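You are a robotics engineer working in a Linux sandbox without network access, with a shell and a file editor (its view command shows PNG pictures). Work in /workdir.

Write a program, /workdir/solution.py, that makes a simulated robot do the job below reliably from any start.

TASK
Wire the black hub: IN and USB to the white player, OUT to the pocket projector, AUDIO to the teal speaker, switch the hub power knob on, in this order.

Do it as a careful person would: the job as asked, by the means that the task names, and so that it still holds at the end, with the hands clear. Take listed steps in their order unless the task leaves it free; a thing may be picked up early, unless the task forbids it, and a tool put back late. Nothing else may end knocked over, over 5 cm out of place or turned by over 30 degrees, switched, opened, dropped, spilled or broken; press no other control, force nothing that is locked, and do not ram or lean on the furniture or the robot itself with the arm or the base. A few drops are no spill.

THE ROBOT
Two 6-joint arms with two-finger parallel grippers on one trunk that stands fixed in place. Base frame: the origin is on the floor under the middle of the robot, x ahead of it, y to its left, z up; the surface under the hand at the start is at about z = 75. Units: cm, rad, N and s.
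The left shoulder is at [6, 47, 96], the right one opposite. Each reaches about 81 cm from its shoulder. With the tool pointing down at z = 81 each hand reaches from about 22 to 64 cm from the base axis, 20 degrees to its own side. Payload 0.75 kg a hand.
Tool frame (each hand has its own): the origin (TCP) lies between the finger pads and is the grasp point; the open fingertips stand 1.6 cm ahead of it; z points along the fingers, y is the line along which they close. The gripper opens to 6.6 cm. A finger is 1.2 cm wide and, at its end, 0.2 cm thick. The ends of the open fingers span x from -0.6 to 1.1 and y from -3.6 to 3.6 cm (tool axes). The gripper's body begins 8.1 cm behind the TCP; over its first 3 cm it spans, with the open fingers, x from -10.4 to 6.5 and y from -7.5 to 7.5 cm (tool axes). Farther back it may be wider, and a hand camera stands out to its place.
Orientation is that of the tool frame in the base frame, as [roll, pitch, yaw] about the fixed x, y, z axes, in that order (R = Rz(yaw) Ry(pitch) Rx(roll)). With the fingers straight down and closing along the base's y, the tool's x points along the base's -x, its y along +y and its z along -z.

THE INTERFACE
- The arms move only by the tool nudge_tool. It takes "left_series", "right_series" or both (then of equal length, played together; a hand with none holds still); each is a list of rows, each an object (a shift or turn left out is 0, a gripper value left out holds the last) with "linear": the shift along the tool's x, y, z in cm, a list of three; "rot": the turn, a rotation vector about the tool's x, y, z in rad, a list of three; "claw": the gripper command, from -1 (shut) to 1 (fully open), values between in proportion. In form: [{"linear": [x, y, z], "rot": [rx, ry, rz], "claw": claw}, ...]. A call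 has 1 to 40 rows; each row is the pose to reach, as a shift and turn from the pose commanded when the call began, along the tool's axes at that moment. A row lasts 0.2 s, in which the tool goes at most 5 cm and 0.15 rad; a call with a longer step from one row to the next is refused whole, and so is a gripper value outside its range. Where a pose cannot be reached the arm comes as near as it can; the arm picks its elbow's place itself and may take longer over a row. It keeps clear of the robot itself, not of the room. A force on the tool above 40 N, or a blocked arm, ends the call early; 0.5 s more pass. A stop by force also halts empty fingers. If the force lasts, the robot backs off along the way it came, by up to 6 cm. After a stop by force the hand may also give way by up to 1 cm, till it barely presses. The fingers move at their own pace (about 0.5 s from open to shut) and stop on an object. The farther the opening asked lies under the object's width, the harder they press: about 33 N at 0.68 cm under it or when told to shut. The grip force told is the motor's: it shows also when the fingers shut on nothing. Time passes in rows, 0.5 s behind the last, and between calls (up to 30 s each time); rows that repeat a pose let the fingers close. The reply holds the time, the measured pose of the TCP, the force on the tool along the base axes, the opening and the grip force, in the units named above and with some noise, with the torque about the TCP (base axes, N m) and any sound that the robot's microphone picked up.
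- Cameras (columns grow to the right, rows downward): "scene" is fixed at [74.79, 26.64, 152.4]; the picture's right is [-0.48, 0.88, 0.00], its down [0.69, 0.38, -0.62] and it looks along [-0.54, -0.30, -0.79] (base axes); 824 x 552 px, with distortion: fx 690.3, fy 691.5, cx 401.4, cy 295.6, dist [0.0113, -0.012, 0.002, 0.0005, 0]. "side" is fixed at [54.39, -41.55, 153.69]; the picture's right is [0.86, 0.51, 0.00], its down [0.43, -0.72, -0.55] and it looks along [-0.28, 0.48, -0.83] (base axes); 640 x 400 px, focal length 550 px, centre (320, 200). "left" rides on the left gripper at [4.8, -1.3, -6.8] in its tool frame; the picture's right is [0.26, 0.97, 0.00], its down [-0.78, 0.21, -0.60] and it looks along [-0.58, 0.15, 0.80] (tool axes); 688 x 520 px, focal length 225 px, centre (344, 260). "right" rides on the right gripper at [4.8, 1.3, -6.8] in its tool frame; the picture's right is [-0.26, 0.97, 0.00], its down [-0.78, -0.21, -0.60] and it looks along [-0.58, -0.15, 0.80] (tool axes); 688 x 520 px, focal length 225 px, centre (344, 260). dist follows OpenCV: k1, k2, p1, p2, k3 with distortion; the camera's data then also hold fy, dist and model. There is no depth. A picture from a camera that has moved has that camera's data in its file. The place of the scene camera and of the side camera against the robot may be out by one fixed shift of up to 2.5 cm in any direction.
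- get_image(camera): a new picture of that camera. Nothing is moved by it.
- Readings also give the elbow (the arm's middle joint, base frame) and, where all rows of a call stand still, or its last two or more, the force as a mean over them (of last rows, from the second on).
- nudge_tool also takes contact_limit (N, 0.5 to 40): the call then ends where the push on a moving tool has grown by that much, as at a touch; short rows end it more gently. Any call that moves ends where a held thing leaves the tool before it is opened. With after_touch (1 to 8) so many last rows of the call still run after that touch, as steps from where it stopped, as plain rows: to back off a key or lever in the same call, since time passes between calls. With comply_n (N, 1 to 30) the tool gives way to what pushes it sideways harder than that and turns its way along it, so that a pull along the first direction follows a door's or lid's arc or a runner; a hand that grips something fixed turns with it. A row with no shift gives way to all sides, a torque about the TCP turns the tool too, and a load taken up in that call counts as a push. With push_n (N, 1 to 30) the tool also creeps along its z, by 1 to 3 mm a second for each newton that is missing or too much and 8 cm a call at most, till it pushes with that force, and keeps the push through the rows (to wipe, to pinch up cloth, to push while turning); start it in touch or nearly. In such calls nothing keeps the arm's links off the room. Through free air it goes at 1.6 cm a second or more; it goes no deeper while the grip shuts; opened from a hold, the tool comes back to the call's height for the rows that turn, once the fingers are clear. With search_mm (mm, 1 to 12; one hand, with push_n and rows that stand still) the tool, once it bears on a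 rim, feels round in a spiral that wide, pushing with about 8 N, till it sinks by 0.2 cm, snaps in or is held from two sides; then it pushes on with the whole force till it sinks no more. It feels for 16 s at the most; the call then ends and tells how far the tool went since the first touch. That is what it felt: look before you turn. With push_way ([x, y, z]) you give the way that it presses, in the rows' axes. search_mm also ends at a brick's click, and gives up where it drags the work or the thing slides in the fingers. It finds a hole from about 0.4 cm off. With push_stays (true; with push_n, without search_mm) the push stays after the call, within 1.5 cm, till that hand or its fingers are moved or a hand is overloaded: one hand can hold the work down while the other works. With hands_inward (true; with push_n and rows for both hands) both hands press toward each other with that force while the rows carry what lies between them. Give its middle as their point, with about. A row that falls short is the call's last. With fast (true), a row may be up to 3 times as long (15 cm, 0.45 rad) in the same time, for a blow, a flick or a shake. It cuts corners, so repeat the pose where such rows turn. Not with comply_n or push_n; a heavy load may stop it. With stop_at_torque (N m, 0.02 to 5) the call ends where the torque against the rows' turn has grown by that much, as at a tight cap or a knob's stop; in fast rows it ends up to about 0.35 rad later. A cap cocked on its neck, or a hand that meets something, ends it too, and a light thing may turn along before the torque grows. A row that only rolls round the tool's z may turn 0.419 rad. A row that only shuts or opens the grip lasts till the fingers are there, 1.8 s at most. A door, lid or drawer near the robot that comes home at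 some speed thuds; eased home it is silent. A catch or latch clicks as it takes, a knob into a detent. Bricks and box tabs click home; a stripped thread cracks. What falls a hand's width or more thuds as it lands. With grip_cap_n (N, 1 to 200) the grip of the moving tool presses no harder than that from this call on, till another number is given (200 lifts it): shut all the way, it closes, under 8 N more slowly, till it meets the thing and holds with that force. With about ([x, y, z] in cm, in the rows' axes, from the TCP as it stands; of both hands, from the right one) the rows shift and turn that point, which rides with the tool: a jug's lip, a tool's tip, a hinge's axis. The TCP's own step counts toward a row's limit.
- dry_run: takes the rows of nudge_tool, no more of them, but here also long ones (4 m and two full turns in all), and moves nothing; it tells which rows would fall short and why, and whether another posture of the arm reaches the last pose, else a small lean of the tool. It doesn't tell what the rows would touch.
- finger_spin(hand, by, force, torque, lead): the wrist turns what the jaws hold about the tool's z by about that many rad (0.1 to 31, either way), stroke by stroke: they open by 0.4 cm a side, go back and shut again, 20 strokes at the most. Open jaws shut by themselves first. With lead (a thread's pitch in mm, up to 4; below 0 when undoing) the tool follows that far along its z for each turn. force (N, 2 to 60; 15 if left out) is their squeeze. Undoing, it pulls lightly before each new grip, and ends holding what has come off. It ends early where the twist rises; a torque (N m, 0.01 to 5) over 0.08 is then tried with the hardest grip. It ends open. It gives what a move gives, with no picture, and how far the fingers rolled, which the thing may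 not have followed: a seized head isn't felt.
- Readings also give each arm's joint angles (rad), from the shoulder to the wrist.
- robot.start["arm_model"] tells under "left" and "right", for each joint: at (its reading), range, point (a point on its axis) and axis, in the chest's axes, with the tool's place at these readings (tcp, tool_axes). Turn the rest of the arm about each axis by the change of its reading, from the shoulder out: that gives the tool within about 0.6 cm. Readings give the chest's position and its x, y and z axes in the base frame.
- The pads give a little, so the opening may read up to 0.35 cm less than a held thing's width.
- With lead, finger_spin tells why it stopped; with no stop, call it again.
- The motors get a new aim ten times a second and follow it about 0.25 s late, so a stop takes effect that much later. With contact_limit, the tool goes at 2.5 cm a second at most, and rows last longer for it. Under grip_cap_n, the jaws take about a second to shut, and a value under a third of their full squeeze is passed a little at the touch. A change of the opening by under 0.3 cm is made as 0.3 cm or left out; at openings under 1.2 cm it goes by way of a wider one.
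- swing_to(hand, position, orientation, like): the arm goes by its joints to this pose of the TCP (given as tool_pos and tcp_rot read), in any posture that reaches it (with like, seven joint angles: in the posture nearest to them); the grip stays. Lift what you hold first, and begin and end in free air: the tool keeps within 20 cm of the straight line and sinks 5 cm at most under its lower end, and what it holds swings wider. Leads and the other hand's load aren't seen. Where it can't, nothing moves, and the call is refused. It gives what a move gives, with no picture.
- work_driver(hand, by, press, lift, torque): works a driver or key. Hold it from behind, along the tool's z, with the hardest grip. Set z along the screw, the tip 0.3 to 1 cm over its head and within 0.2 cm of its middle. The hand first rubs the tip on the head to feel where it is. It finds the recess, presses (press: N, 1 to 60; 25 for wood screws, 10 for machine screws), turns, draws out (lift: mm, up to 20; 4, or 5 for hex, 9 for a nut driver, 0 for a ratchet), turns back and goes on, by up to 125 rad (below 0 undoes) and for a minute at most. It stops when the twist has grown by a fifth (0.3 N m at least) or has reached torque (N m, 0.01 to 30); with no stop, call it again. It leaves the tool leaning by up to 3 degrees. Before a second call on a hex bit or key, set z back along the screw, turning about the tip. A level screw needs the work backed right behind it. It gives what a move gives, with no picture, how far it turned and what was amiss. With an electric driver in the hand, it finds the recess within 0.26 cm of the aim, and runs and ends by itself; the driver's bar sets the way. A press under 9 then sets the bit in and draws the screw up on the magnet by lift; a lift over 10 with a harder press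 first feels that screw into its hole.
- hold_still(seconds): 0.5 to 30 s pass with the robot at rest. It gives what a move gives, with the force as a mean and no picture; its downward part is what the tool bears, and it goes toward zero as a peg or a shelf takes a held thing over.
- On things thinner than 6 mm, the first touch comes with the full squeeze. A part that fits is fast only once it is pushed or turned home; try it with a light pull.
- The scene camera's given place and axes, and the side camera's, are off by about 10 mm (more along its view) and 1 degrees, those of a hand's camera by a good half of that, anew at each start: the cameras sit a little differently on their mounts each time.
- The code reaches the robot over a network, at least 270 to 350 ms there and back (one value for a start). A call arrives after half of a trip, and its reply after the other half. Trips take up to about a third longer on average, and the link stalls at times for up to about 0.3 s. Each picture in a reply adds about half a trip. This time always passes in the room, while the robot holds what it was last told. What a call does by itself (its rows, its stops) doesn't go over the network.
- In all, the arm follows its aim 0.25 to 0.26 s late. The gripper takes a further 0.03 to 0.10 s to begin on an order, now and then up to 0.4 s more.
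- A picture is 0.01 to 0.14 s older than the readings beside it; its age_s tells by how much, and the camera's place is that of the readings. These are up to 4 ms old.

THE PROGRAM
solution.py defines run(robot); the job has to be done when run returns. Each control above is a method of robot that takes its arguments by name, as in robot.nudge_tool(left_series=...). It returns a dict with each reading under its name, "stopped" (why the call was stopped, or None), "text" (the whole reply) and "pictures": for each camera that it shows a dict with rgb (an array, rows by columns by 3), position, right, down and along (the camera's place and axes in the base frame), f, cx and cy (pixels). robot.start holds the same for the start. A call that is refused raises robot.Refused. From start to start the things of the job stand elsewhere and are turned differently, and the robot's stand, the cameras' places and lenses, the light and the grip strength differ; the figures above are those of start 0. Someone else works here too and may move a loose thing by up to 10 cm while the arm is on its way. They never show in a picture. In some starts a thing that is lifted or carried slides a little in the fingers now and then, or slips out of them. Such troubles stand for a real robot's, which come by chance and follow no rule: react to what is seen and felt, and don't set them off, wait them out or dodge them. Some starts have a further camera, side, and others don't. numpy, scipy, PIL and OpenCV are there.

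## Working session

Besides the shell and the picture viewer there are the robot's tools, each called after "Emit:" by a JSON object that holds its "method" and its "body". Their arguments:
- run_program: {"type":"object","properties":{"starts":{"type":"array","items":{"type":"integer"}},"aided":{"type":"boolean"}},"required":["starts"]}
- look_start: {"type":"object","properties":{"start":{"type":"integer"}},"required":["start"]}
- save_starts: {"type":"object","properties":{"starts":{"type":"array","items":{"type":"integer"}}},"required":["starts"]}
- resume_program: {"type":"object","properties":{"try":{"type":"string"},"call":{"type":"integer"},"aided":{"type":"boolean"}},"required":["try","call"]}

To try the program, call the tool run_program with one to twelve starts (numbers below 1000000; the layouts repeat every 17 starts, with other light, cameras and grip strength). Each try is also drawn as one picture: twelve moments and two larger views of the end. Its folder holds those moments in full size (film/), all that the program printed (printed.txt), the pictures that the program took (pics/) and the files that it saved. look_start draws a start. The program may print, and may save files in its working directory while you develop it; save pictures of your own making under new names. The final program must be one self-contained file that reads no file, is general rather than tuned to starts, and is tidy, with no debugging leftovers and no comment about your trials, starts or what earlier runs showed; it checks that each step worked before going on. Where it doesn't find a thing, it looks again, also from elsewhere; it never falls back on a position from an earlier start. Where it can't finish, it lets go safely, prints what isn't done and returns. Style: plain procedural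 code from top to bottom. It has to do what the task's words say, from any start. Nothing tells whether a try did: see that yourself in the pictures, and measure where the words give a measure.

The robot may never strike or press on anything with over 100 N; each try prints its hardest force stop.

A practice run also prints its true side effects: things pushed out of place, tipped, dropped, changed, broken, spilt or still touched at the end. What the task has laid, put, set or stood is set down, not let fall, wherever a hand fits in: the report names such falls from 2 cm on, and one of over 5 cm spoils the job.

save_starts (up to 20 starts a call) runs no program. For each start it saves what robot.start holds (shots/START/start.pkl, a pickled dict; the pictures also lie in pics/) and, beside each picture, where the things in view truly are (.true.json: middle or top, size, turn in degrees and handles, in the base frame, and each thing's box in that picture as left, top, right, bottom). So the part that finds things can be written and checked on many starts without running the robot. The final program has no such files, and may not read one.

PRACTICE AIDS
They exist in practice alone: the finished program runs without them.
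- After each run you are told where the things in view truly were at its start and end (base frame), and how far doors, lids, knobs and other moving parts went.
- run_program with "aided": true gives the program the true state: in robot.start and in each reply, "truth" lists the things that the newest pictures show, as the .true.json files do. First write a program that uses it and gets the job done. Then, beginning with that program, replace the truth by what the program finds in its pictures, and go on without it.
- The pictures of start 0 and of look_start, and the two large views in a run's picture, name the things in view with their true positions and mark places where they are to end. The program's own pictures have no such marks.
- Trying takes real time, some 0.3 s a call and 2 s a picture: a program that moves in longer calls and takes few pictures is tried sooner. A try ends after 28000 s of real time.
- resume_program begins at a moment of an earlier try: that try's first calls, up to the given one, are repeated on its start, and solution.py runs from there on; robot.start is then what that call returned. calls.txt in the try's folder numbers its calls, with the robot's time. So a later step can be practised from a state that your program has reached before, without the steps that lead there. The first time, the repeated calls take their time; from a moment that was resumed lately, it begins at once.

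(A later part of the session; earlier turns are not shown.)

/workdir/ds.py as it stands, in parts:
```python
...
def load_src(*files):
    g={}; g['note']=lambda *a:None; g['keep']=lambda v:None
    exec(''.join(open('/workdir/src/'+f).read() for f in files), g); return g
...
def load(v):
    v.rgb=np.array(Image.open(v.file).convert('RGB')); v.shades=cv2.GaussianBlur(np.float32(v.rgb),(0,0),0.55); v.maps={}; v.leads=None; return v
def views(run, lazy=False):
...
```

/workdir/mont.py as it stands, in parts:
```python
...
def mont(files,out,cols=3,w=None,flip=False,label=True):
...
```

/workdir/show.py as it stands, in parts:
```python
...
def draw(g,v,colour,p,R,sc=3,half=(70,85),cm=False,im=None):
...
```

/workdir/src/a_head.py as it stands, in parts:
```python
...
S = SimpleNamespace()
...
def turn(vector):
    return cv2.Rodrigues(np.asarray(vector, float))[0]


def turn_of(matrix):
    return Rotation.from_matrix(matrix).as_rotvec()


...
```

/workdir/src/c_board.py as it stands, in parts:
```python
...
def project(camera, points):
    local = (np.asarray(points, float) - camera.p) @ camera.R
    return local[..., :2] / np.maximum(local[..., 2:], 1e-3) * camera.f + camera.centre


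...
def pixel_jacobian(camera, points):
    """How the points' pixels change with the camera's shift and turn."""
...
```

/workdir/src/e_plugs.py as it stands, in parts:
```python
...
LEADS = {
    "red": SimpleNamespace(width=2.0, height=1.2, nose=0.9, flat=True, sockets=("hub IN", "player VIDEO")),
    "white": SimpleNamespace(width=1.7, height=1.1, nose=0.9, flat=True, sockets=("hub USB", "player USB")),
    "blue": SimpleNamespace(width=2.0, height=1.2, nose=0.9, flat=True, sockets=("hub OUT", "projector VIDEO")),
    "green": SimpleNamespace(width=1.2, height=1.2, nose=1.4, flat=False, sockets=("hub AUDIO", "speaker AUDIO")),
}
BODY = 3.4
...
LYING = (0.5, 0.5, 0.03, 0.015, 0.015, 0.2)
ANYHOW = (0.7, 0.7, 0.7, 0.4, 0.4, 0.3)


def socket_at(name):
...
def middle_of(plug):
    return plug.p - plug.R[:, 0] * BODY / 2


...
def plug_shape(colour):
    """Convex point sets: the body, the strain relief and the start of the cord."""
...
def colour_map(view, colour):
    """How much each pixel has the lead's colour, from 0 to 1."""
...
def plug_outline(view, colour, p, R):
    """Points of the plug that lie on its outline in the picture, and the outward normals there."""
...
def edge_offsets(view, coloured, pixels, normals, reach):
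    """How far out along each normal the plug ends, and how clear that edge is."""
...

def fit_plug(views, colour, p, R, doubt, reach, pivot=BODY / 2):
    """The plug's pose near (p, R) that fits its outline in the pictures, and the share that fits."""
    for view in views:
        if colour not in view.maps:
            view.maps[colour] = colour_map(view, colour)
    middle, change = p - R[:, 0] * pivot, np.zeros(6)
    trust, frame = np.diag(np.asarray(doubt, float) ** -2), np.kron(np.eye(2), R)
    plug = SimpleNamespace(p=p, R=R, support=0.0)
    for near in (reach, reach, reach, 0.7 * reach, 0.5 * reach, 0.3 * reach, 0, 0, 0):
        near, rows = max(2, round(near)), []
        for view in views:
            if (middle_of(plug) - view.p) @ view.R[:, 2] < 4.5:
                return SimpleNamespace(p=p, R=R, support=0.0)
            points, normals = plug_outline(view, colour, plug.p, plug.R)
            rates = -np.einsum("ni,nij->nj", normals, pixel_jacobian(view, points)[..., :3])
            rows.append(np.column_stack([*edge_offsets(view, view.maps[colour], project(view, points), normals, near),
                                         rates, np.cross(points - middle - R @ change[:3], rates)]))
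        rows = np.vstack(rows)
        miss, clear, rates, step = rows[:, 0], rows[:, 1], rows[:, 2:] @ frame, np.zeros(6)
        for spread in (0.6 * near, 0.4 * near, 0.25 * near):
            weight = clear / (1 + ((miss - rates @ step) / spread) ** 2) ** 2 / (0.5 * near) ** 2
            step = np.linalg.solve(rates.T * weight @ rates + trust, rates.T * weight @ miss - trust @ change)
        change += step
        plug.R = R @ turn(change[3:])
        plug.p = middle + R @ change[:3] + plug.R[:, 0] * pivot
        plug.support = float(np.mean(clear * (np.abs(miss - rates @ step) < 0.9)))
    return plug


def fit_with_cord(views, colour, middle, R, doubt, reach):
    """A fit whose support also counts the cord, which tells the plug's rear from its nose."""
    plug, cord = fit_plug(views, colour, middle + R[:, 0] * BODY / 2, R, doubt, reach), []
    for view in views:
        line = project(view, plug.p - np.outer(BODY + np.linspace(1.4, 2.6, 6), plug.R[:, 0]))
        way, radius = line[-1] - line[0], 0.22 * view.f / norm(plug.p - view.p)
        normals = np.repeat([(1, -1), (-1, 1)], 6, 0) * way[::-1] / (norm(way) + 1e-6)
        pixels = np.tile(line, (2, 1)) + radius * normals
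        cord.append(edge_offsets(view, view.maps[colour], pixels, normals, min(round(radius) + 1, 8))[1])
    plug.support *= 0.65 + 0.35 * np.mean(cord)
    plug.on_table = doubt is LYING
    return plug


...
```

```bash
cd /workdir && python3 - <<'E'
import pickle
d=pickle.load(open('/workdir/runs/012_start22/dev.pkl','rb'))
for n in (689,690,691,692,693,746,747,748,749):
    c=d['calls'][n-1]; r=c[2]; print(n,c[0], [ {k:[round(x,2) for x in v] if isinstance(v,list) else v for k,v in q.items()} for q in list(c[1].values())[0][-1:]], r['right_tool_pos'],r['right_tcp_rot'],r['right_force'],r['right_opening'],r['stopped'] and 'STOP')
E
sed -n '/^687 /,/^692 /p' runs/012_start22/notes.txt | grep -vE "register|off|place|stops so far" | cut -c1-170;  grep -hE "^[0-9]+ [0-9]+s (held|gripped|PLAN|RESULT)" runs/012_start22/notes.txt | sed -n '/^306 /,/^700 /p' | head -60| cut -c1-150
```

```text
689 nudge_tool [{'linear': [6.28, -3.8, 5.91], 'rot': [0.05, -0.01, 0.02]}] [34.8, -30.28, 78.05] [3.105, 0.349, 2.986] [-3.1, -1.2, 7.7] 1.07 None
690 nudge_tool [{'linear': [-0.06, 0.06, 0.81], 'rot': [-0.0, -0.01, 0.0]}] [34.97, -30.29, 77.7] [3.107, 0.361, 2.988] [-12.7, -6.3, 24.7] 1.09 None
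691 nudge_tool [{'linear': [-0.0, 0.03, 0.63], 'rot': [0.0, -0.0, 0.0]}] [34.86, -30.23, 76.67] [3.108, 0.352, 2.993] [-7.5, -2.0, 13.5] 1.1 None
692 nudge_tool [{'linear': [0.0, 0.0, -0.0], 'rot': [0.0, 0.0, 0.0], 'claw': -0.2727272727272727}] [34.88, -30.48, 76.7] [3.119, 0.358, 3.002] [0.2, 0.4, -1.1] 1.82 STOP
693 nudge_tool [{'linear': [-0.12, 0.17, -4.33], 'rot': [-0.02, 0.01, -0.01]}] [33.47, -30.03, 80.41] [3.103, 0.34, 3.011] [1.7, 1.8, -2.6] 1.79 None
746 nudge_tool [{'linear': [6.76, 0.02, 6.13], 'rot': [0.05, -0.0, 0.02]}] [34.62, -26.4, 77.94] [3.112, 0.335, 3.009] [-1.4, 0.2, 0.9] 1.07 None
747 nudge_tool [{'linear': [-0.05, 0.09, 0.8], 'rot': [-0.0, -0.01, 0.01]}] [34.77, -26.23, 77.39] [3.107, 0.349, 2.999] [-8.2, -3.6, 15.5] 1.09 None
748 nudge_tool [{'linear': [-0.05, 0.04, 0.54], 'rot': [0.0, -0.0, 0.0]}] [34.71, -26.19, 76.73] [3.11, 0.344, 3.006] [-6.5, -2.3, 10.5] 1.09 None
749 nudge_tool [{'linear': [-0.0, -0.0, -0.0], 'rot': [-0.0, -0.0, -0.0], 'claw': -0.2727272727272727}] [34.7, -26.49, 76.69] [3.126, 0.344, 3.016] [-3.1, -3.0, 9.0] 2.3 STOP
687 1073s held [0 0.03 0] [0 -0 -0] 0.04 [0.07 0.06 1] [0 -17.1 0] 0.11 
687 1073s MISS green the plug has turned in the fingers
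688 1076s PUTDOWN [-11.49 -32.56 2.28] -0.00
690 1080s glide 0.60 [-0.45 -0.14 0.03] [0.18 0.05 -0.01]
691 1081s glide 0 [-0.63 -0.04 -0.43] [0.56 0.08 0.25]
692 1082s STOPPED stopped in row 1 (right hand): the force on the tool passed its limit at 53 N (the readings are from after the stop); the commanded pose is now the meas
306 483s PLAN green hub AUDIO direct right [25 0] 1.50 False ([-12.09 -24.24 0.6] rpy [-0 -0 -94] 0.93)
315 500s gripped 1.04 prior [-0.79 0 1.92] fit [-0.81 0.09 1.93] [-0.01 0 -1.03] 0.83 || est-true [0.27 0 0] yaw 265 tilt 90
317 504s held [0.01 0.01 -0.02] [-0 0.7 -0] 0.80 [0.15 -0.03 -0.09] [-0 -0.9 0.1] 0.78 
319 509s held [0.01 0.01 0.01] [-0 0.4 -0] 0.70 [0.15 -0.02 -0.06] [-0 0.1 -0] 0.73 
321 511s held [0.03 -0 0.03] [-0 -0.2 -0.4] 0.69 [0.38 -0.06 -0.12] [-0.1 -4 -0.1] 0.91 SLID
336 534s RESULT hub AUDIO snap 21 [1.4 1.07 0.96 0.68 0.42 0.29 0.25 -0.55]
347 549s PLAN green speaker AUDIO direct right [25 0] 1.50 False ([-8.98 -19.47 0.59] rpy [0 0 -83] 0.91)
356 566s gripped 1.07 prior [-0.81 0 1.9] fit [-0.81 0.09 1.9] [0.01 0 -1.05] 0.86 || est-true [0.29 -0.06 0] yaw -83 tilt 90
358 569s held [0.01 -0.01 -0.03] [-0.1 1 -0.3] 0.73 [0.25 -0.07 -0.15] [-0.1 -2.2 -0.2] 0.90 SLID
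360 574s held [0.01 0.01 0.01] [-0.1 -0.3 -0] 0.87 [0.17 -0.01 -0.08] [-0.1 -2.4 0.6] 0.92 
362 576s held [0.02 0.01 0.03] [-0 -0.4 -0] 0.88 [0.13 -0 -0.01] [-0.1 -2.5 0.4] 0.86 
379 603s RESULT speaker AUDIO NO 0 [1.43 1.17 1.11 1.11 1.1 1.09 0.98 0.95 0.18 -0.43]
383 607s held [0 0 0.01] [0 -0.2 -0.1] 0.15 [-0.15 -0.01 -0.5] [0.2 19 0.7] 0.31 
402 637s PLAN green speaker AUDIO direct right [25 0] 2.00 False ([-11.99 -32.35 0.61] rpy [0 0 -55] 0.86)
411 651s gripped 1.04 prior [-1.27 -0 2.13] fit [-1.27 0.11 2.13] [0.03 0.04 -0.32] 0.63 || est-true [0.25 0.12 -0] yaw -56 tilt 90
413 655s held [0 0.02 -0.01] [-0 0.3 0.2] 0.65 [0.2 -0.01 -0.1] [-0 -0.2 0.4] 0.71 
415 659s held [0.01 -0.03 0.02] [-0 -0.4 -0.6] 0.54 [0.36 -0.14 -0.14] [-0 -2.6 -1.1] 0.85 SLID
417 661s held [0 -0 -0.03] [-0.1 0.7 -0.1] 0.85 [0.16 -0.01 -0.06] [-0.1 -1.6 0.3] 0.86 
435 690s RESULT speaker AUDIO NO 30 [1.61 1.48 1.24 1.05 1.04 1.02 0.78 0.76 -0.04 -0.1 -1.57]
438 694s held [0 0.03 0] [0 -0 -0.1] 0.05 [0.09 0.06 0.97] [0 -16.6 -0.1] 0.14 
457 726s PLAN green speaker AUDIO direct right [25 0] 1.50 False ([-11.93 -25.35 0.62] rpy [0 0 -18] 0.98)
466 740s gripped 1.04 prior [-0.98 -0 2.03] fit [-1.09 0.1 2.08] [0.03 -0.05 -0.21] 0.78 || est-true [0.22 0.08 -0] yaw -18 tilt 90
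468 744s held [0.02 -0.01 0.01] [-0 0.1 -0.3] 0.66 [0.39 -0.12 -0.18] [-0 -3.2 -0.3] 0.83 SLID
470 747s held [-0 -0.01 0] [-0 -0.2 -0.2] 0.85 [-0.04 -0.01 0.03] [-0 -0.7 -0.2] 0.84 
472 750s held [-0 -0 0.03] [-0 -0.7 -0.3] 0.76 [-0.01 0 0.17] [-0 -3.9 0] 0.72 
489 780s RESULT speaker AUDIO NO 27 [1.38 1.17 0.94 0.93 0.91 0.91 0.85 0.72 0.7 -0.71]
492 783s held [-0.01 0.02 -0.04] [0 0.8 -0] 0.15 [-0 0.02 -0.09] [-0 1 0] 0.17 
511 813s PLAN green speaker AUDIO direct right [25 0] 1.15 False ([-12.39 -32.06 0.62] rpy [0 -0 -45] 0.85)
520 828s gripped 1.06 prior [-0.38 -0 1.66] fit [-0.41 0.1 1.68] [0.05 0.08 -0.65] 0.84 || est-true [0.17 0.02 -0.01] yaw -45 tilt 90
522 831s held [0 0 -0] [-0.1 -0 0.1] 0.79 [0.05 -0 -0.03] [-0.1 -0.9 0.4] 0.81 
524 834s held [0.02 -0.02 0.01] [-0 0.2 -0.4] 0.68 [0.19 -0.05 -0.06] [-0.1 -2.6 0] 0.79 
526 837s held [0.01 -0 -0] [-0.1 0.2 -0.1] 0.72 [0.21 -0.04 -0.09] [-0.1 -2.6 0.2] 0.87 
537 853s RESULT speaker AUDIO NO 9 [1.5 1.39 1.34 1.33]
539 855s held [0.01 0.01 0.01] [-0 0.2 0] 0.69 [0.19 -0.03 -0.07] [-0.1 -2.7 0.5] 0.84 
550 871s RESULT speaker AUDIO NO 9 [1.5 1.33 1.35 1.34]
552 872s held [0.01 0.01 0] [-0 0.1 0.1] 0.70 [0.18 -0.02 -0.07] [-0.1 -2.5 0.6] 0.82 
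564 890s RESULT speaker AUDIO NO 12 [1.64 1.56 1.35 1.34 1.33]
566 892s held [0.01 0.01 -0] [-0 0.5 0.1] 0.67 [0.18 -0.02 -0.08] [-0.1 -2.1 0.5] 0.82 
577 908s RESULT speaker AUDIO NO 9 [1.51 1.39 1.34 1.33]
579 909s held [0.01 0 0.01] [-0 0 0.1] 0.71 [0.19 -0.03 -0.07] [-0.1 -2.5 0.4] 0.82 
591 927s RESULT speaker AUDIO NO 12 [1.51 1.43 1.34 1.33 1.33]
593 929s held [0.01 0.01 0.01] [-0 -0 0.2] 0.72 [0.18 -0.01 -0.07] [-0.1 -2.9 0.8] 0.83 
604 945s RESULT speaker AUDIO NO 9 [1.51 1.39 1.35 1.33]
606 947s held [0.01 0 0] [-0 0.1 0.1] 0.70 [0.19 -0.02 -0.08] [-0.1 -2.5 0.6] 0.83 
617 963s RESULT speaker AUDIO NO 9 [1.43 1.34 1.33 1.32]
619 965s held [0.01 0 -0] [-0 0.4 0] 0.69 [0.16 -0.03 -0.07] [-0 -1.7 0.3] 0.79 
631 982s RESULT speaker AUDIO NO 12 [1.68 1.59 1.35 1.34 1.33]
651 1014s PLAN green speaker AUDIO direct right [25 0] 2.00 False ([-9.15 -25.4 0.59] rpy [-0 0 -14] 0.97)
660 1028s gripped 1.06 prior [-1.42 0 2.14] fit [-1.42 0.11 2.14] [0.02 -0.01 0.03] 0.84 || est-true [0.18 0.14 -0] yaw -14 tilt 90
662 1032s held [0.02 0.02 0] [-0 0.3 0.5] 0.62 [0.36 -0.09 -0.17] [-0.1 -1.8 -0.3] 0.81 SLID
664 1036s held [-0.01 -0.04 -0] [-0 -0.2 -0.7] 0.90 [0.03 -0.05 -0.01] [-0 -2.2 -0.5] 0.87 
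666 1038s held [-0 -0.02 -0.01] [-0 -0.1 -0.5] 0.86 [0.1 -0.04 -0.06] [-0.1 -2.1 -0.2] 0.83 
684 1069s RESULT speaker AUDIO NO 30 [1.64 1.52 1.25 0.99 0.96 0.96 0.93 0.79 0.78 -0.18 -1.66]
687 1073s held [0 0.03 0] [0 -0 -0] 0.04 [0.07 0.06 1] [0 -17.1 0] 0.11 
707 1104s PLAN green speaker AUDIO direct right [25 0] 2.50 False ([-12.83 -32.48 0.62] rpy [0 1 -39] 0.94)
716 1118s gripped 1.06 prior [-1.59 0 2.19] fit [-1.64 0.11 2.22] [0.02 0.05 -0.08] 0.66 || est-true [0.3 0.02 0] yaw -40 tilt 89
718 1121s held [0.01 0 -0] [-0 0.3 -0.1] 0.61 [0.3 -0.11 -0.15] [-0 -1.4 -0.8] 0.84 SLID
720 1124s held [0 -0.04 0.01] [-0 -0.3 -0.5] 0.89 [0.08 -0.05 -0.02] [0 -1.5 -0.3] 0.90 
722 1127s held [0.01 -0.04 -0] [-0 0 -0.5] 0.82 [0.14 -0.04 -0.01] [-0 -2.1 -0.2] 0.84 
740 1157s RESULT speaker AUDIO NO 0 [1.51 1.36 1.02 1.01 0.99 0.99 0.9 0.87 0.39 0.35 -0.77]
```

```bash
cd /workdir && for s in 20 22 26 32; do echo $s; grep -E "gripped" runs/012_start$s/notes.txt | head -9 | awk '{print "  ",$4,$10,$11,$12,$16,$19,$20,$21}' | tr '\n' ';'; echo; done; sed -n '/^526 /,/^631 /p' runs/012_start22/notes.txt | grep -E "glide 1.45|press (0|3|6|9) |RESULT| off " | cut -c1-110
```

```text
20
   1.88 [-1.06 -0.04 1.86] 0.90 [0.19 -0.01 0];   1.88 [-1.1 -0.07 2.17] 0.85 [0.19 -0.03 -0];   1.60 [-0.84 -0.03 2.06] 0.62 [0.22 -0.01 -0.07];   1.60 [-0.8 -0.04 1.84] 0.57 [0.1 0.07 -0.05];   1.88 [-1.06 -0.05 1.85] 0.90 [0.23 -0.04 -0];   1.88 [-1.03 -0.03 1.93] 0.90 [0.23 -0.06 -0];   1.04 [-1.9 -0.05 2.4] 0.79 [0.18 -0.08 0];   1.04 [-1.48 -0.03 2.15] 0.79 [0.21 -0.05 -0];
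22
   1.89 [-0.85 0.05 1.88] 0.86 [0.11 -0.02 -0];   1.89 [-0.92 0.03 2.06] 0.87 [0.15 0.01 0];   1.58 [-0.58 0.02 1.78] 0.66 [0.26 -0.04 0.05];   1.58 [-0.76 0.05 2.09] 0.66 [0.23 -0.03 -0.05];   1.89 [-0.82 0.12 1.89] 0.77 [0.33 0.17 -0];   1.89 [-0.7 0.14 1.85] 0.71 [0.28 0.04 -0];   1.04 [-0.81 0.09 1.93] 0.83 [0.27 0 0];   1.07 [-0.81 0.09 1.9] 0.86 [0.29 -0.06 0];   1.04 [-1.27 0.11 2.13] 0.63 [0.25 0.12 -0];
26
   1.89 [-0.98 -0.01 1.91] 0.72 [0.17 0.11 -0];   1.98 [-2.05 -0.03 2.41] 0.49 [0.2 0.16 -0];   1.89 [-1.54 0.06 2.17] 0.83 [0.27 0.16 -0];   0.97 [-1.11 0.02 1.66] 0.63 [0.3 0.1 0.06];   1.59 [-0.5 0.05 1.72] 0.67 [0.23 0.13 -0.05];   1.59 [-0.97 0.04 1.93] 0.81 [0.15 0.07 -0.05];   1.89 [-1.12 0.05 1.92] 0.79 [0.16 0.06 -0];   1.89 [-1.74 0.14 1.94] 0.87 [0.33 0.14 -0];   1.04 [-1.24 0.16 2.04] 0.78 [0.24 0.06 0];
32
   1.89 [-1.11 -0.02 2.41] 0.80 [0.11 -0.02 -0];   1.89 [-1 -0.04 1.77] 0.71 [0.18 0.05 -0];   1.59 [-1.04 -0.03 2.09] 0.85 [0.12 0.08 -0.05];   1.59 [-1.01 -0.03 2.02] 0.78 [0.23 0.09 -0.05];   1.89 [-1.04 0.02 2.27] 0.87 [0.17 0.21 -0];   1.89 [-1 0.02 2.5] 0.88 [0.3 -0.16 0.01];   1.98 [-1.84 0.04 1.65] 0.70 [0.32 -0 0.03];   1.05 [-1.06 0.01 1.97] 0.80 [0.08 0.16 0];   1.05 [-1.69 -0.02 2.29] 0.73 [0.17 0.09 -0];
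532 846s glide 1.45 [-0.01 0.05 -0.06] [0.44 0.22 0.74]
533 847s press 0 0.00 [-1.5 -0.04 -0.11] F [1 1 0]
534 849s press 3 0.00 [-1.39 -0.16 -0.08] F [1 1 -1]
535 850s press 6 0.00 [-1.34 -0.29 -0.07] F [-4 -0 -1]
536 852s press 9 0.00 [-1.33 -0.28 -0.08] F [-7 0 -2]
537 853s RESULT speaker AUDIO NO 9 [1.5 1.39 1.34 1.33]
545 864s glide 1.45 [-0.07 0 -0.08] [0.44 0.24 0.74]
546 865s press 0 0.00 [-1.5 -0.02 -0.07] F [1 1 0]
547 867s press 3 0.00 [-1.33 -0.08 -0.02] F [1 1 -0]
548 868s press 6 0.00 [-1.35 -0.17 -0.06] F [-5 -0 -0]
549 870s press 9 0.00 [-1.34 -0.16 -0.05] F [-9 -0 -2]
550 871s RESULT speaker AUDIO NO 9 [1.5 1.33 1.35 1.34]
558 881s glide 1.45 [-0.03 0.08 -0.03] [0.49 0.21 0.71]
559 883s press 0 0.00 [-1.64 -0.07 -0.25] F [1 1 -0]
560 884s press 3 0.00 [-1.56 -0.24 -0.24] F [1 1 -1]
561 886s press 6 0.00 [-1.35 -0.5 -0.18] F [-1 0 -2]
562 887s press 9 0.00 [-1.34 -0.48 -0.16] F [-8 -1 -2]
564 890s RESULT speaker AUDIO NO 12 [1.64 1.56 1.35 1.34 1.33]
572 900s glide 1.45 [0.08 0.03 0.01] [0.5 0.27 0.7]
573 902s press 0 0.00 [-1.51 -0 -0.18] F [1 1 0]
574 904s press 3 0.00 [-1.39 -0.08 -0.12] F [1 1 -0]
575 905s press 6 0.00 [-1.34 -0.27 -0.16] F [-3 0 -1]
576 906s press 9 0.00 [-1.33 -0.29 -0.16] F [-7 -0 -2]
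577 908s RESULT speaker AUDIO NO 9 [1.51 1.39 1.34 1.33]
585 918s glide 1.45 [-0.02 -0.04 -0.02] [0.5 0.27 0.69]
586 920s press 0 0.00 [-1.51 -0.13 -0.1] F [1 1 -0]
587 921s press 3 0.00 [-1.43 -0.16 -0.04] F [1 1 -0]
588 923s press 6 0.00 [-1.34 -0.37 -0.06] F [-2 -0 -0]
589 924s press 9 0.00 [-1.33 -0.35 -0.06] F [-8 -1 -1]
591 927s RESULT speaker AUDIO NO 12 [1.51 1.43 1.34 1.33 1.33]
599 938s glide 1.45 [-0.1 0 -0.08] [0.5 0.23 0.8]
600 939s press 0 0.00 [-1.51 -0.06 -0.07] F [1 1 0]
601 941s press 3 0.00 [-1.39 -0.11 -0.02] F [0 1 -0]
602 942s press 6 0.00 [-1.35 -0.24 -0.05] F [-3 1 -1]
603 944s press 9 0.00 [-1.33 -0.26 -0.04] F [-7 1 -2]
604 945s RESULT speaker AUDIO NO 9 [1.51 1.39 1.35 1.33]
612 956s glide 1.45 [0.04 -0.02 0.08] [0.43 0.34 0.71]
613 957s press 0 0.00 [-1.43 0.1 0.08] F [0 0 1]
614 959s press 3 0.00 [-1.34 -0.13 0.05] F [-1 -0 0]
615 960s press 6 0.00 [-1.33 -0.09 0.06] F [-7 -1 1]
616 962s press 9 0.00 [-1.32 -0.09 0.06] F [-11 -2 1]
617 963s RESULT speaker AUDIO NO 9 [1.43 1.34 1.33 1.32]
625 973s glide 1.45 [-0.08 -0.02 -0.02] [0.54 0.21 0.75]
626 975s press 0 0.00 [-1.68 -0.11 -0.15] F [1 1 0]
627 976s press 3 0.00 [-1.59 -0.17 -0.15] F [2 1 -0]
628 978s press 6 0.00 [-1.35 -0.62 -0.16] F [-2 -0 -0]
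629 979s press 9 0.00 [-1.34 -0.61 -0.14] F [-9 -1 -2]
```

```bash
cd /workdir && cat > t18.py <<'E'
from show import *
g=load_src('a_head.py','b_arm.py','c_board.py','e_plugs.py'); globals().update({k:v for k,v in g.items() if not k.startswith('__')})
S.shapes={c:plug_shape(c) for c in LEADS}; S.done=[]
vs={v.n:v for v in views('runs/012_start22',True)}
ims=[]
for n in (520,522,526,539,356,358):
    v=load(vs[n]); p,R=v.tool; h=v.hold
    if n==358: h=vs[356].hold
    ims.append(draw(g,v,'green',p+R@h['p'],R@h['R'],5,(42,60))[::-1,::-1])
    ims.append(draw(g,v,'green',p+R@h['p'],R@h['R'],5,(42,60),True)[::-1,::-1])
ims=[np.uint8(np.clip((i/255.)**0.6*255,0,255)) for i in ims]
mont(ims[:8],'v/a.png',4,340)
E
python3 t18.py
```

```text
(no output)
```

View /workdir/v/a.png

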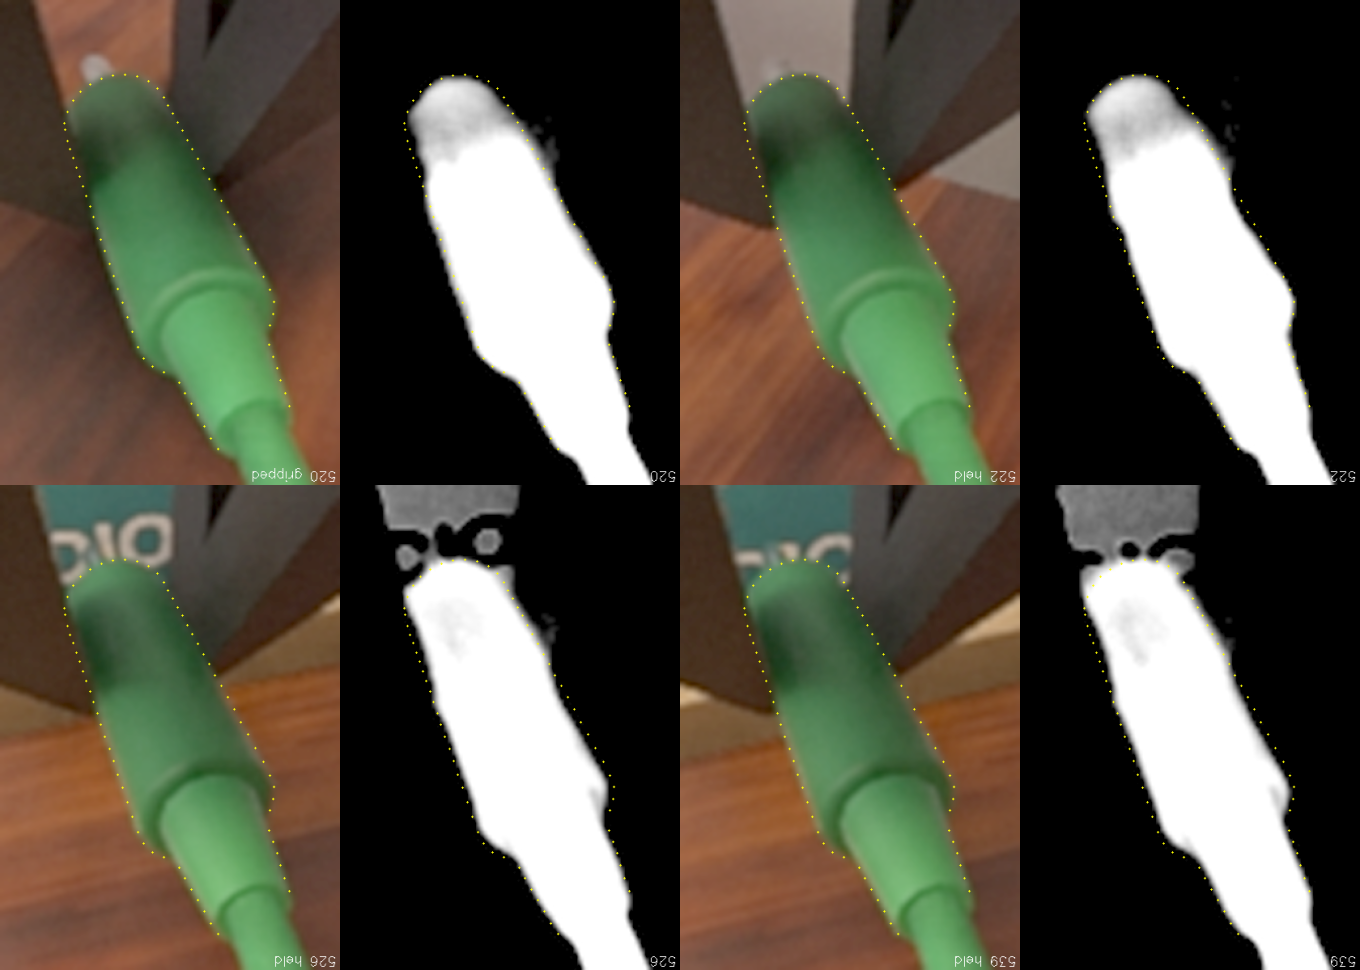

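```bash
cd /workdir && cp src/e_plugs.py v/e_plugs_012.py && python3 - <<'E'
s=open('src/e_plugs.py').read()
a=s.index('def fit_plug'); b=s.index('def fit_with_cord')
s=s[:a]+'''def fit_plug(views, colour, p, R, doubt, reach, pivot=BODY / 2):
    """The plug's pose near (p, R) that fits its outline in the pictures, and the share that fits."""
    for view in views:
        if colour not in view.maps:
            view.maps[colour] = colour_map(view, colour)
    # Fitted: the shift, the turn, and by how many pixels light and shade swell the outline.
    middle, change = p - R[:, 0] * pivot, np.zeros(7)
    trust = np.diag(np.r_[doubt, SWELL] ** -2.0)
    plug = SimpleNamespace(p=p, R=R, support=0.0)
    for near in (reach, reach, reach, 0.7 * reach, 0.5 * reach, 0.3 * reach, 0, 0, 0):
        near, rows = max(2, round(near)), []
        for view in views:
            if (middle_of(plug) - view.p) @ view.R[:, 2] < 4.5:
                return SimpleNamespace(p=p, R=R, support=0.0)
            points, normals = plug_outline(view, colour, plug.p, plug.R)
            pixels = project(view, points) + change[6] * normals
            rates = -np.einsum("ni,nij->nj", normals, pixel_jacobian(view, points)[..., :3])
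            rows.append(np.column_stack([*edge_offsets(view, view.maps[colour], pixels, normals, near), rates @ R,
                                         np.cross(points - middle - R @ change[:3], rates) @ R, np.ones(len(rates))]))
        rows = np.vstack(rows)
        miss, clear, rates, step = rows[:, 0], rows[:, 1], rows[:, 2:], np.zeros(7)
        for spread in (0.6 * near, 0.4 * near, 0.25 * near):
            weight = clear / (1 + ((miss - rates @ step) / spread) ** 2) ** 2 / (0.5 * near) ** 2
            step = np.linalg.solve(rates.T * weight @ rates + trust, rates.T * weight @ miss - trust @ change)
        change += step
        plug.R = R @ turn(change[3:6])
        plug.p = middle + R @ change[:3] + plug.R[:, 0] * pivot
        plug.support = float(np.mean(clear * (np.abs(miss - rates @ step) < 0.9)))
        plug.swell = change[6]
    return plug


'''+s[b:]
s=s.replace("ANYHOW = (0.7, 0.7, 0.7, 0.4, 0.4, 0.3)\n","ANYHOW = (0.7, 0.7, 0.7, 0.4, 0.4, 0.3)\nSWELL = 0.2\n")
open('src/e_plugs.py','w').write(s)
E
cat > t19.py <<'E'
# replay of gripped/held fits
from show import *
g=load_src('a_head.py','b_arm.py','c_board.py','e_plugs.py'); globals().update({k:v for k,v in g.items() if not k.startswith('__')})
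S.shapes={c:plug_shape(c) for c in LEADS}; S.done=[]
PAD=np.array([0.3,0,1.15])
data=[]
for run in sys.argv[1:]:
    cur=None
    for v in views('runs/'+run,True):
        if v.tag=='gripped' and hasattr(v,'hold'): cur=[load(v)]; data.append(cur)
        elif v.tag=='held' and cur is not None and len(cur)<4 and hasattr(v,'hold'): cur.append(load(v))
for sw in (0.001,0.15,0.3,0.6):
    g['SWELL']=sw; res={c:[] for c in LEADS}
    for cur in data:
        v=cur[0]; c=v.colour; p,R=v.tool; h=v.hold
        a=fit_plug([v],c,p+R@h['p'],R@h['R'],(0.3, 0.15, 0.006, 0.015, 0.006, 0.015),6)
        hp,hR=R.T@(a.p-p),R.T@a.R
        for w in cur[1:]:
            p,R=w.tool; was=(p+R@hp,R@hR); pv=(hp-PAD)@hR[:,0]
            f=fit_plug([w],c,*was,(0.025, 0.06, 0.025, 0.015, 0.025, 0.012),6,pv)
            s=fit_plug([w],c,*was,(0.3, 0.1, 0.3, 0.02, 0.2, 0.02),14,pv)
            if s.support<0.3: continue
            res[c].append(np.r_[a.support,f.support,s.support,s.support>f.support+0.17,f.swell,was[1].T@(s.p-was[0]),np.degrees(turn_of(was[1].T@s.R))[1]])
    print('swell',sw)
    for c in LEADS:
        r=np.array(res[c]); print('  %-6s'%c,len(r),'anchor firm slid nSLID swell dx dy dz pitch',r.mean(0),'sd',r.std(0)[4:])
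E
python3 t19.py 012_start20 012_start22 012_start26 012_start32 011_start19 011_start31
```

```text
swell 0.001
  red    36 anchor firm slid nSLID swell dx dy dz pitch [ 0.81  0.83  0.89  0.11 -0.    0.09  0.04 -0.06 -0.92] sd [0.   0.07 0.03 0.07 1.91]
  white  36 anchor firm slid nSLID swell dx dy dz pitch [ 0.69  0.73  0.69  0.   -0.    0.02 -0.01  0.13 -3.83] sd [0.   0.08 0.03 0.1  2.92]
  blue   36 anchor firm slid nSLID swell dx dy dz pitch [ 0.85  0.88  0.91  0.03 -0.    0.05  0.   -0.01 -0.83] sd [0.   0.06 0.03 0.1  1.56]
  green  69 anchor firm slid nSLID swell dx dy dz pitch [ 0.81  0.71  0.83  0.36 -0.    0.21 -0.05 -0.09 -1.65] sd [0.   0.12 0.04 0.05 1.42]
swell 0.15
  red    36 anchor firm slid nSLID swell dx dy dz pitch [ 0.82  0.87  0.89  0.03 -0.12  0.09  0.04 -0.05 -0.9 ] sd [0.1  0.07 0.03 0.06 1.89]
  white  36 anchor firm slid nSLID swell dx dy dz pitch [ 0.69  0.74  0.69  0.   -0.02  0.01 -0.01  0.15 -4.02] sd [0.06 0.08 0.03 0.1  2.88]
  blue   36 anchor firm slid nSLID swell dx dy dz pitch [ 0.88  0.9   0.91  0.   -0.07  0.05  0.   -0.   -0.88] sd [0.1  0.07 0.03 0.1  1.55]
  green  69 anchor firm slid nSLID swell dx dy dz pitch [ 0.82  0.75  0.83  0.19 -0.11  0.2  -0.05 -0.08 -1.65] sd [0.04 0.11 0.04 0.05 1.41]
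swell 0.3
  red    36 anchor firm slid nSLID swell dx dy dz pitch [ 0.83  0.88  0.9   0.   -0.28  0.07  0.03 -0.04 -0.88] sd [0.22 0.06 0.03 0.06 1.88]
  white  36 anchor firm slid nSLID swell dx dy dz pitch [ 0.69  0.74  0.69  0.   -0.05 -0.   -0.01  0.16 -3.97] sd [0.12 0.07 0.03 0.1  2.88]
  blue   36 anchor firm slid nSLID swell dx dy dz pitch [ 0.9   0.9   0.91  0.   -0.16  0.05  0.    0.01 -0.88] sd [0.22 0.07 0.02 0.1  1.57]
  green  69 anchor firm slid nSLID swell dx dy dz pitch [ 0.82  0.81  0.84  0.01 -0.33  0.16 -0.04 -0.05 -1.59] sd [0.17 0.09 0.04 0.04 1.39]
swell 0.6
  red    36 anchor firm slid nSLID swell dx dy dz pitch [ 0.82  0.89  0.9   0.   -0.38  0.03  0.03 -0.   -0.81] sd [0.28 0.05 0.02 0.05 1.86]
  white  36 anchor firm slid nSLID swell dx dy dz pitch [ 0.69  0.75  0.7   0.   -0.07 -0.04 -0.02  0.18 -3.66] sd [0.16 0.06 0.03 0.11 2.91]
  blue   36 anchor firm slid nSLID swell dx dy dz pitch [ 0.9   0.91  0.91  0.   -0.21  0.03  0.01  0.03 -0.87] sd [0.3  0.07 0.02 0.1  1.59]
  green  69 anchor firm slid nSLID swell dx dy dz pitch [ 0.82  0.84  0.85  0.   -0.51  0.09 -0.03  0.01 -1.47] sd [0.25 0.06 0.03 0.04 1.4 ]
```

```bash
cd /workdir && sed -i 's/^SWELL = 0.2/SWELL = 0.5/' src/e_plugs.py && cat > t20.py <<'E'
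from show import *
g=load_src('a_head.py','b_arm.py','c_board.py','e_plugs.py'); globals().update({k:v for k,v in g.items() if not k.startswith('__')})
S.shapes={c:plug_shape(c) for c in LEADS}; S.done=[]
ims=[]
for run in ('012_start20','012_start22','012_start32'):
  vs=[v for v in views('runs/'+run,True) if getattr(v,'colour','')=='white']
  for v in (vs[0],vs[3]):
    load(v); p,R=v.tool; h=v.hold
    ims.append(draw(g,v,'white',p+R@h['p'],R@h['R'],5,(45,55))[::-1,::-1])
    ims.append(draw(g,v,'white',p+R@h['p'],R@h['R'],5,(45,55),True)[::-1,::-1])
mont(ims,'v/a.png',4,320)
E
python3 t20.py
```

```text
(no output)
```

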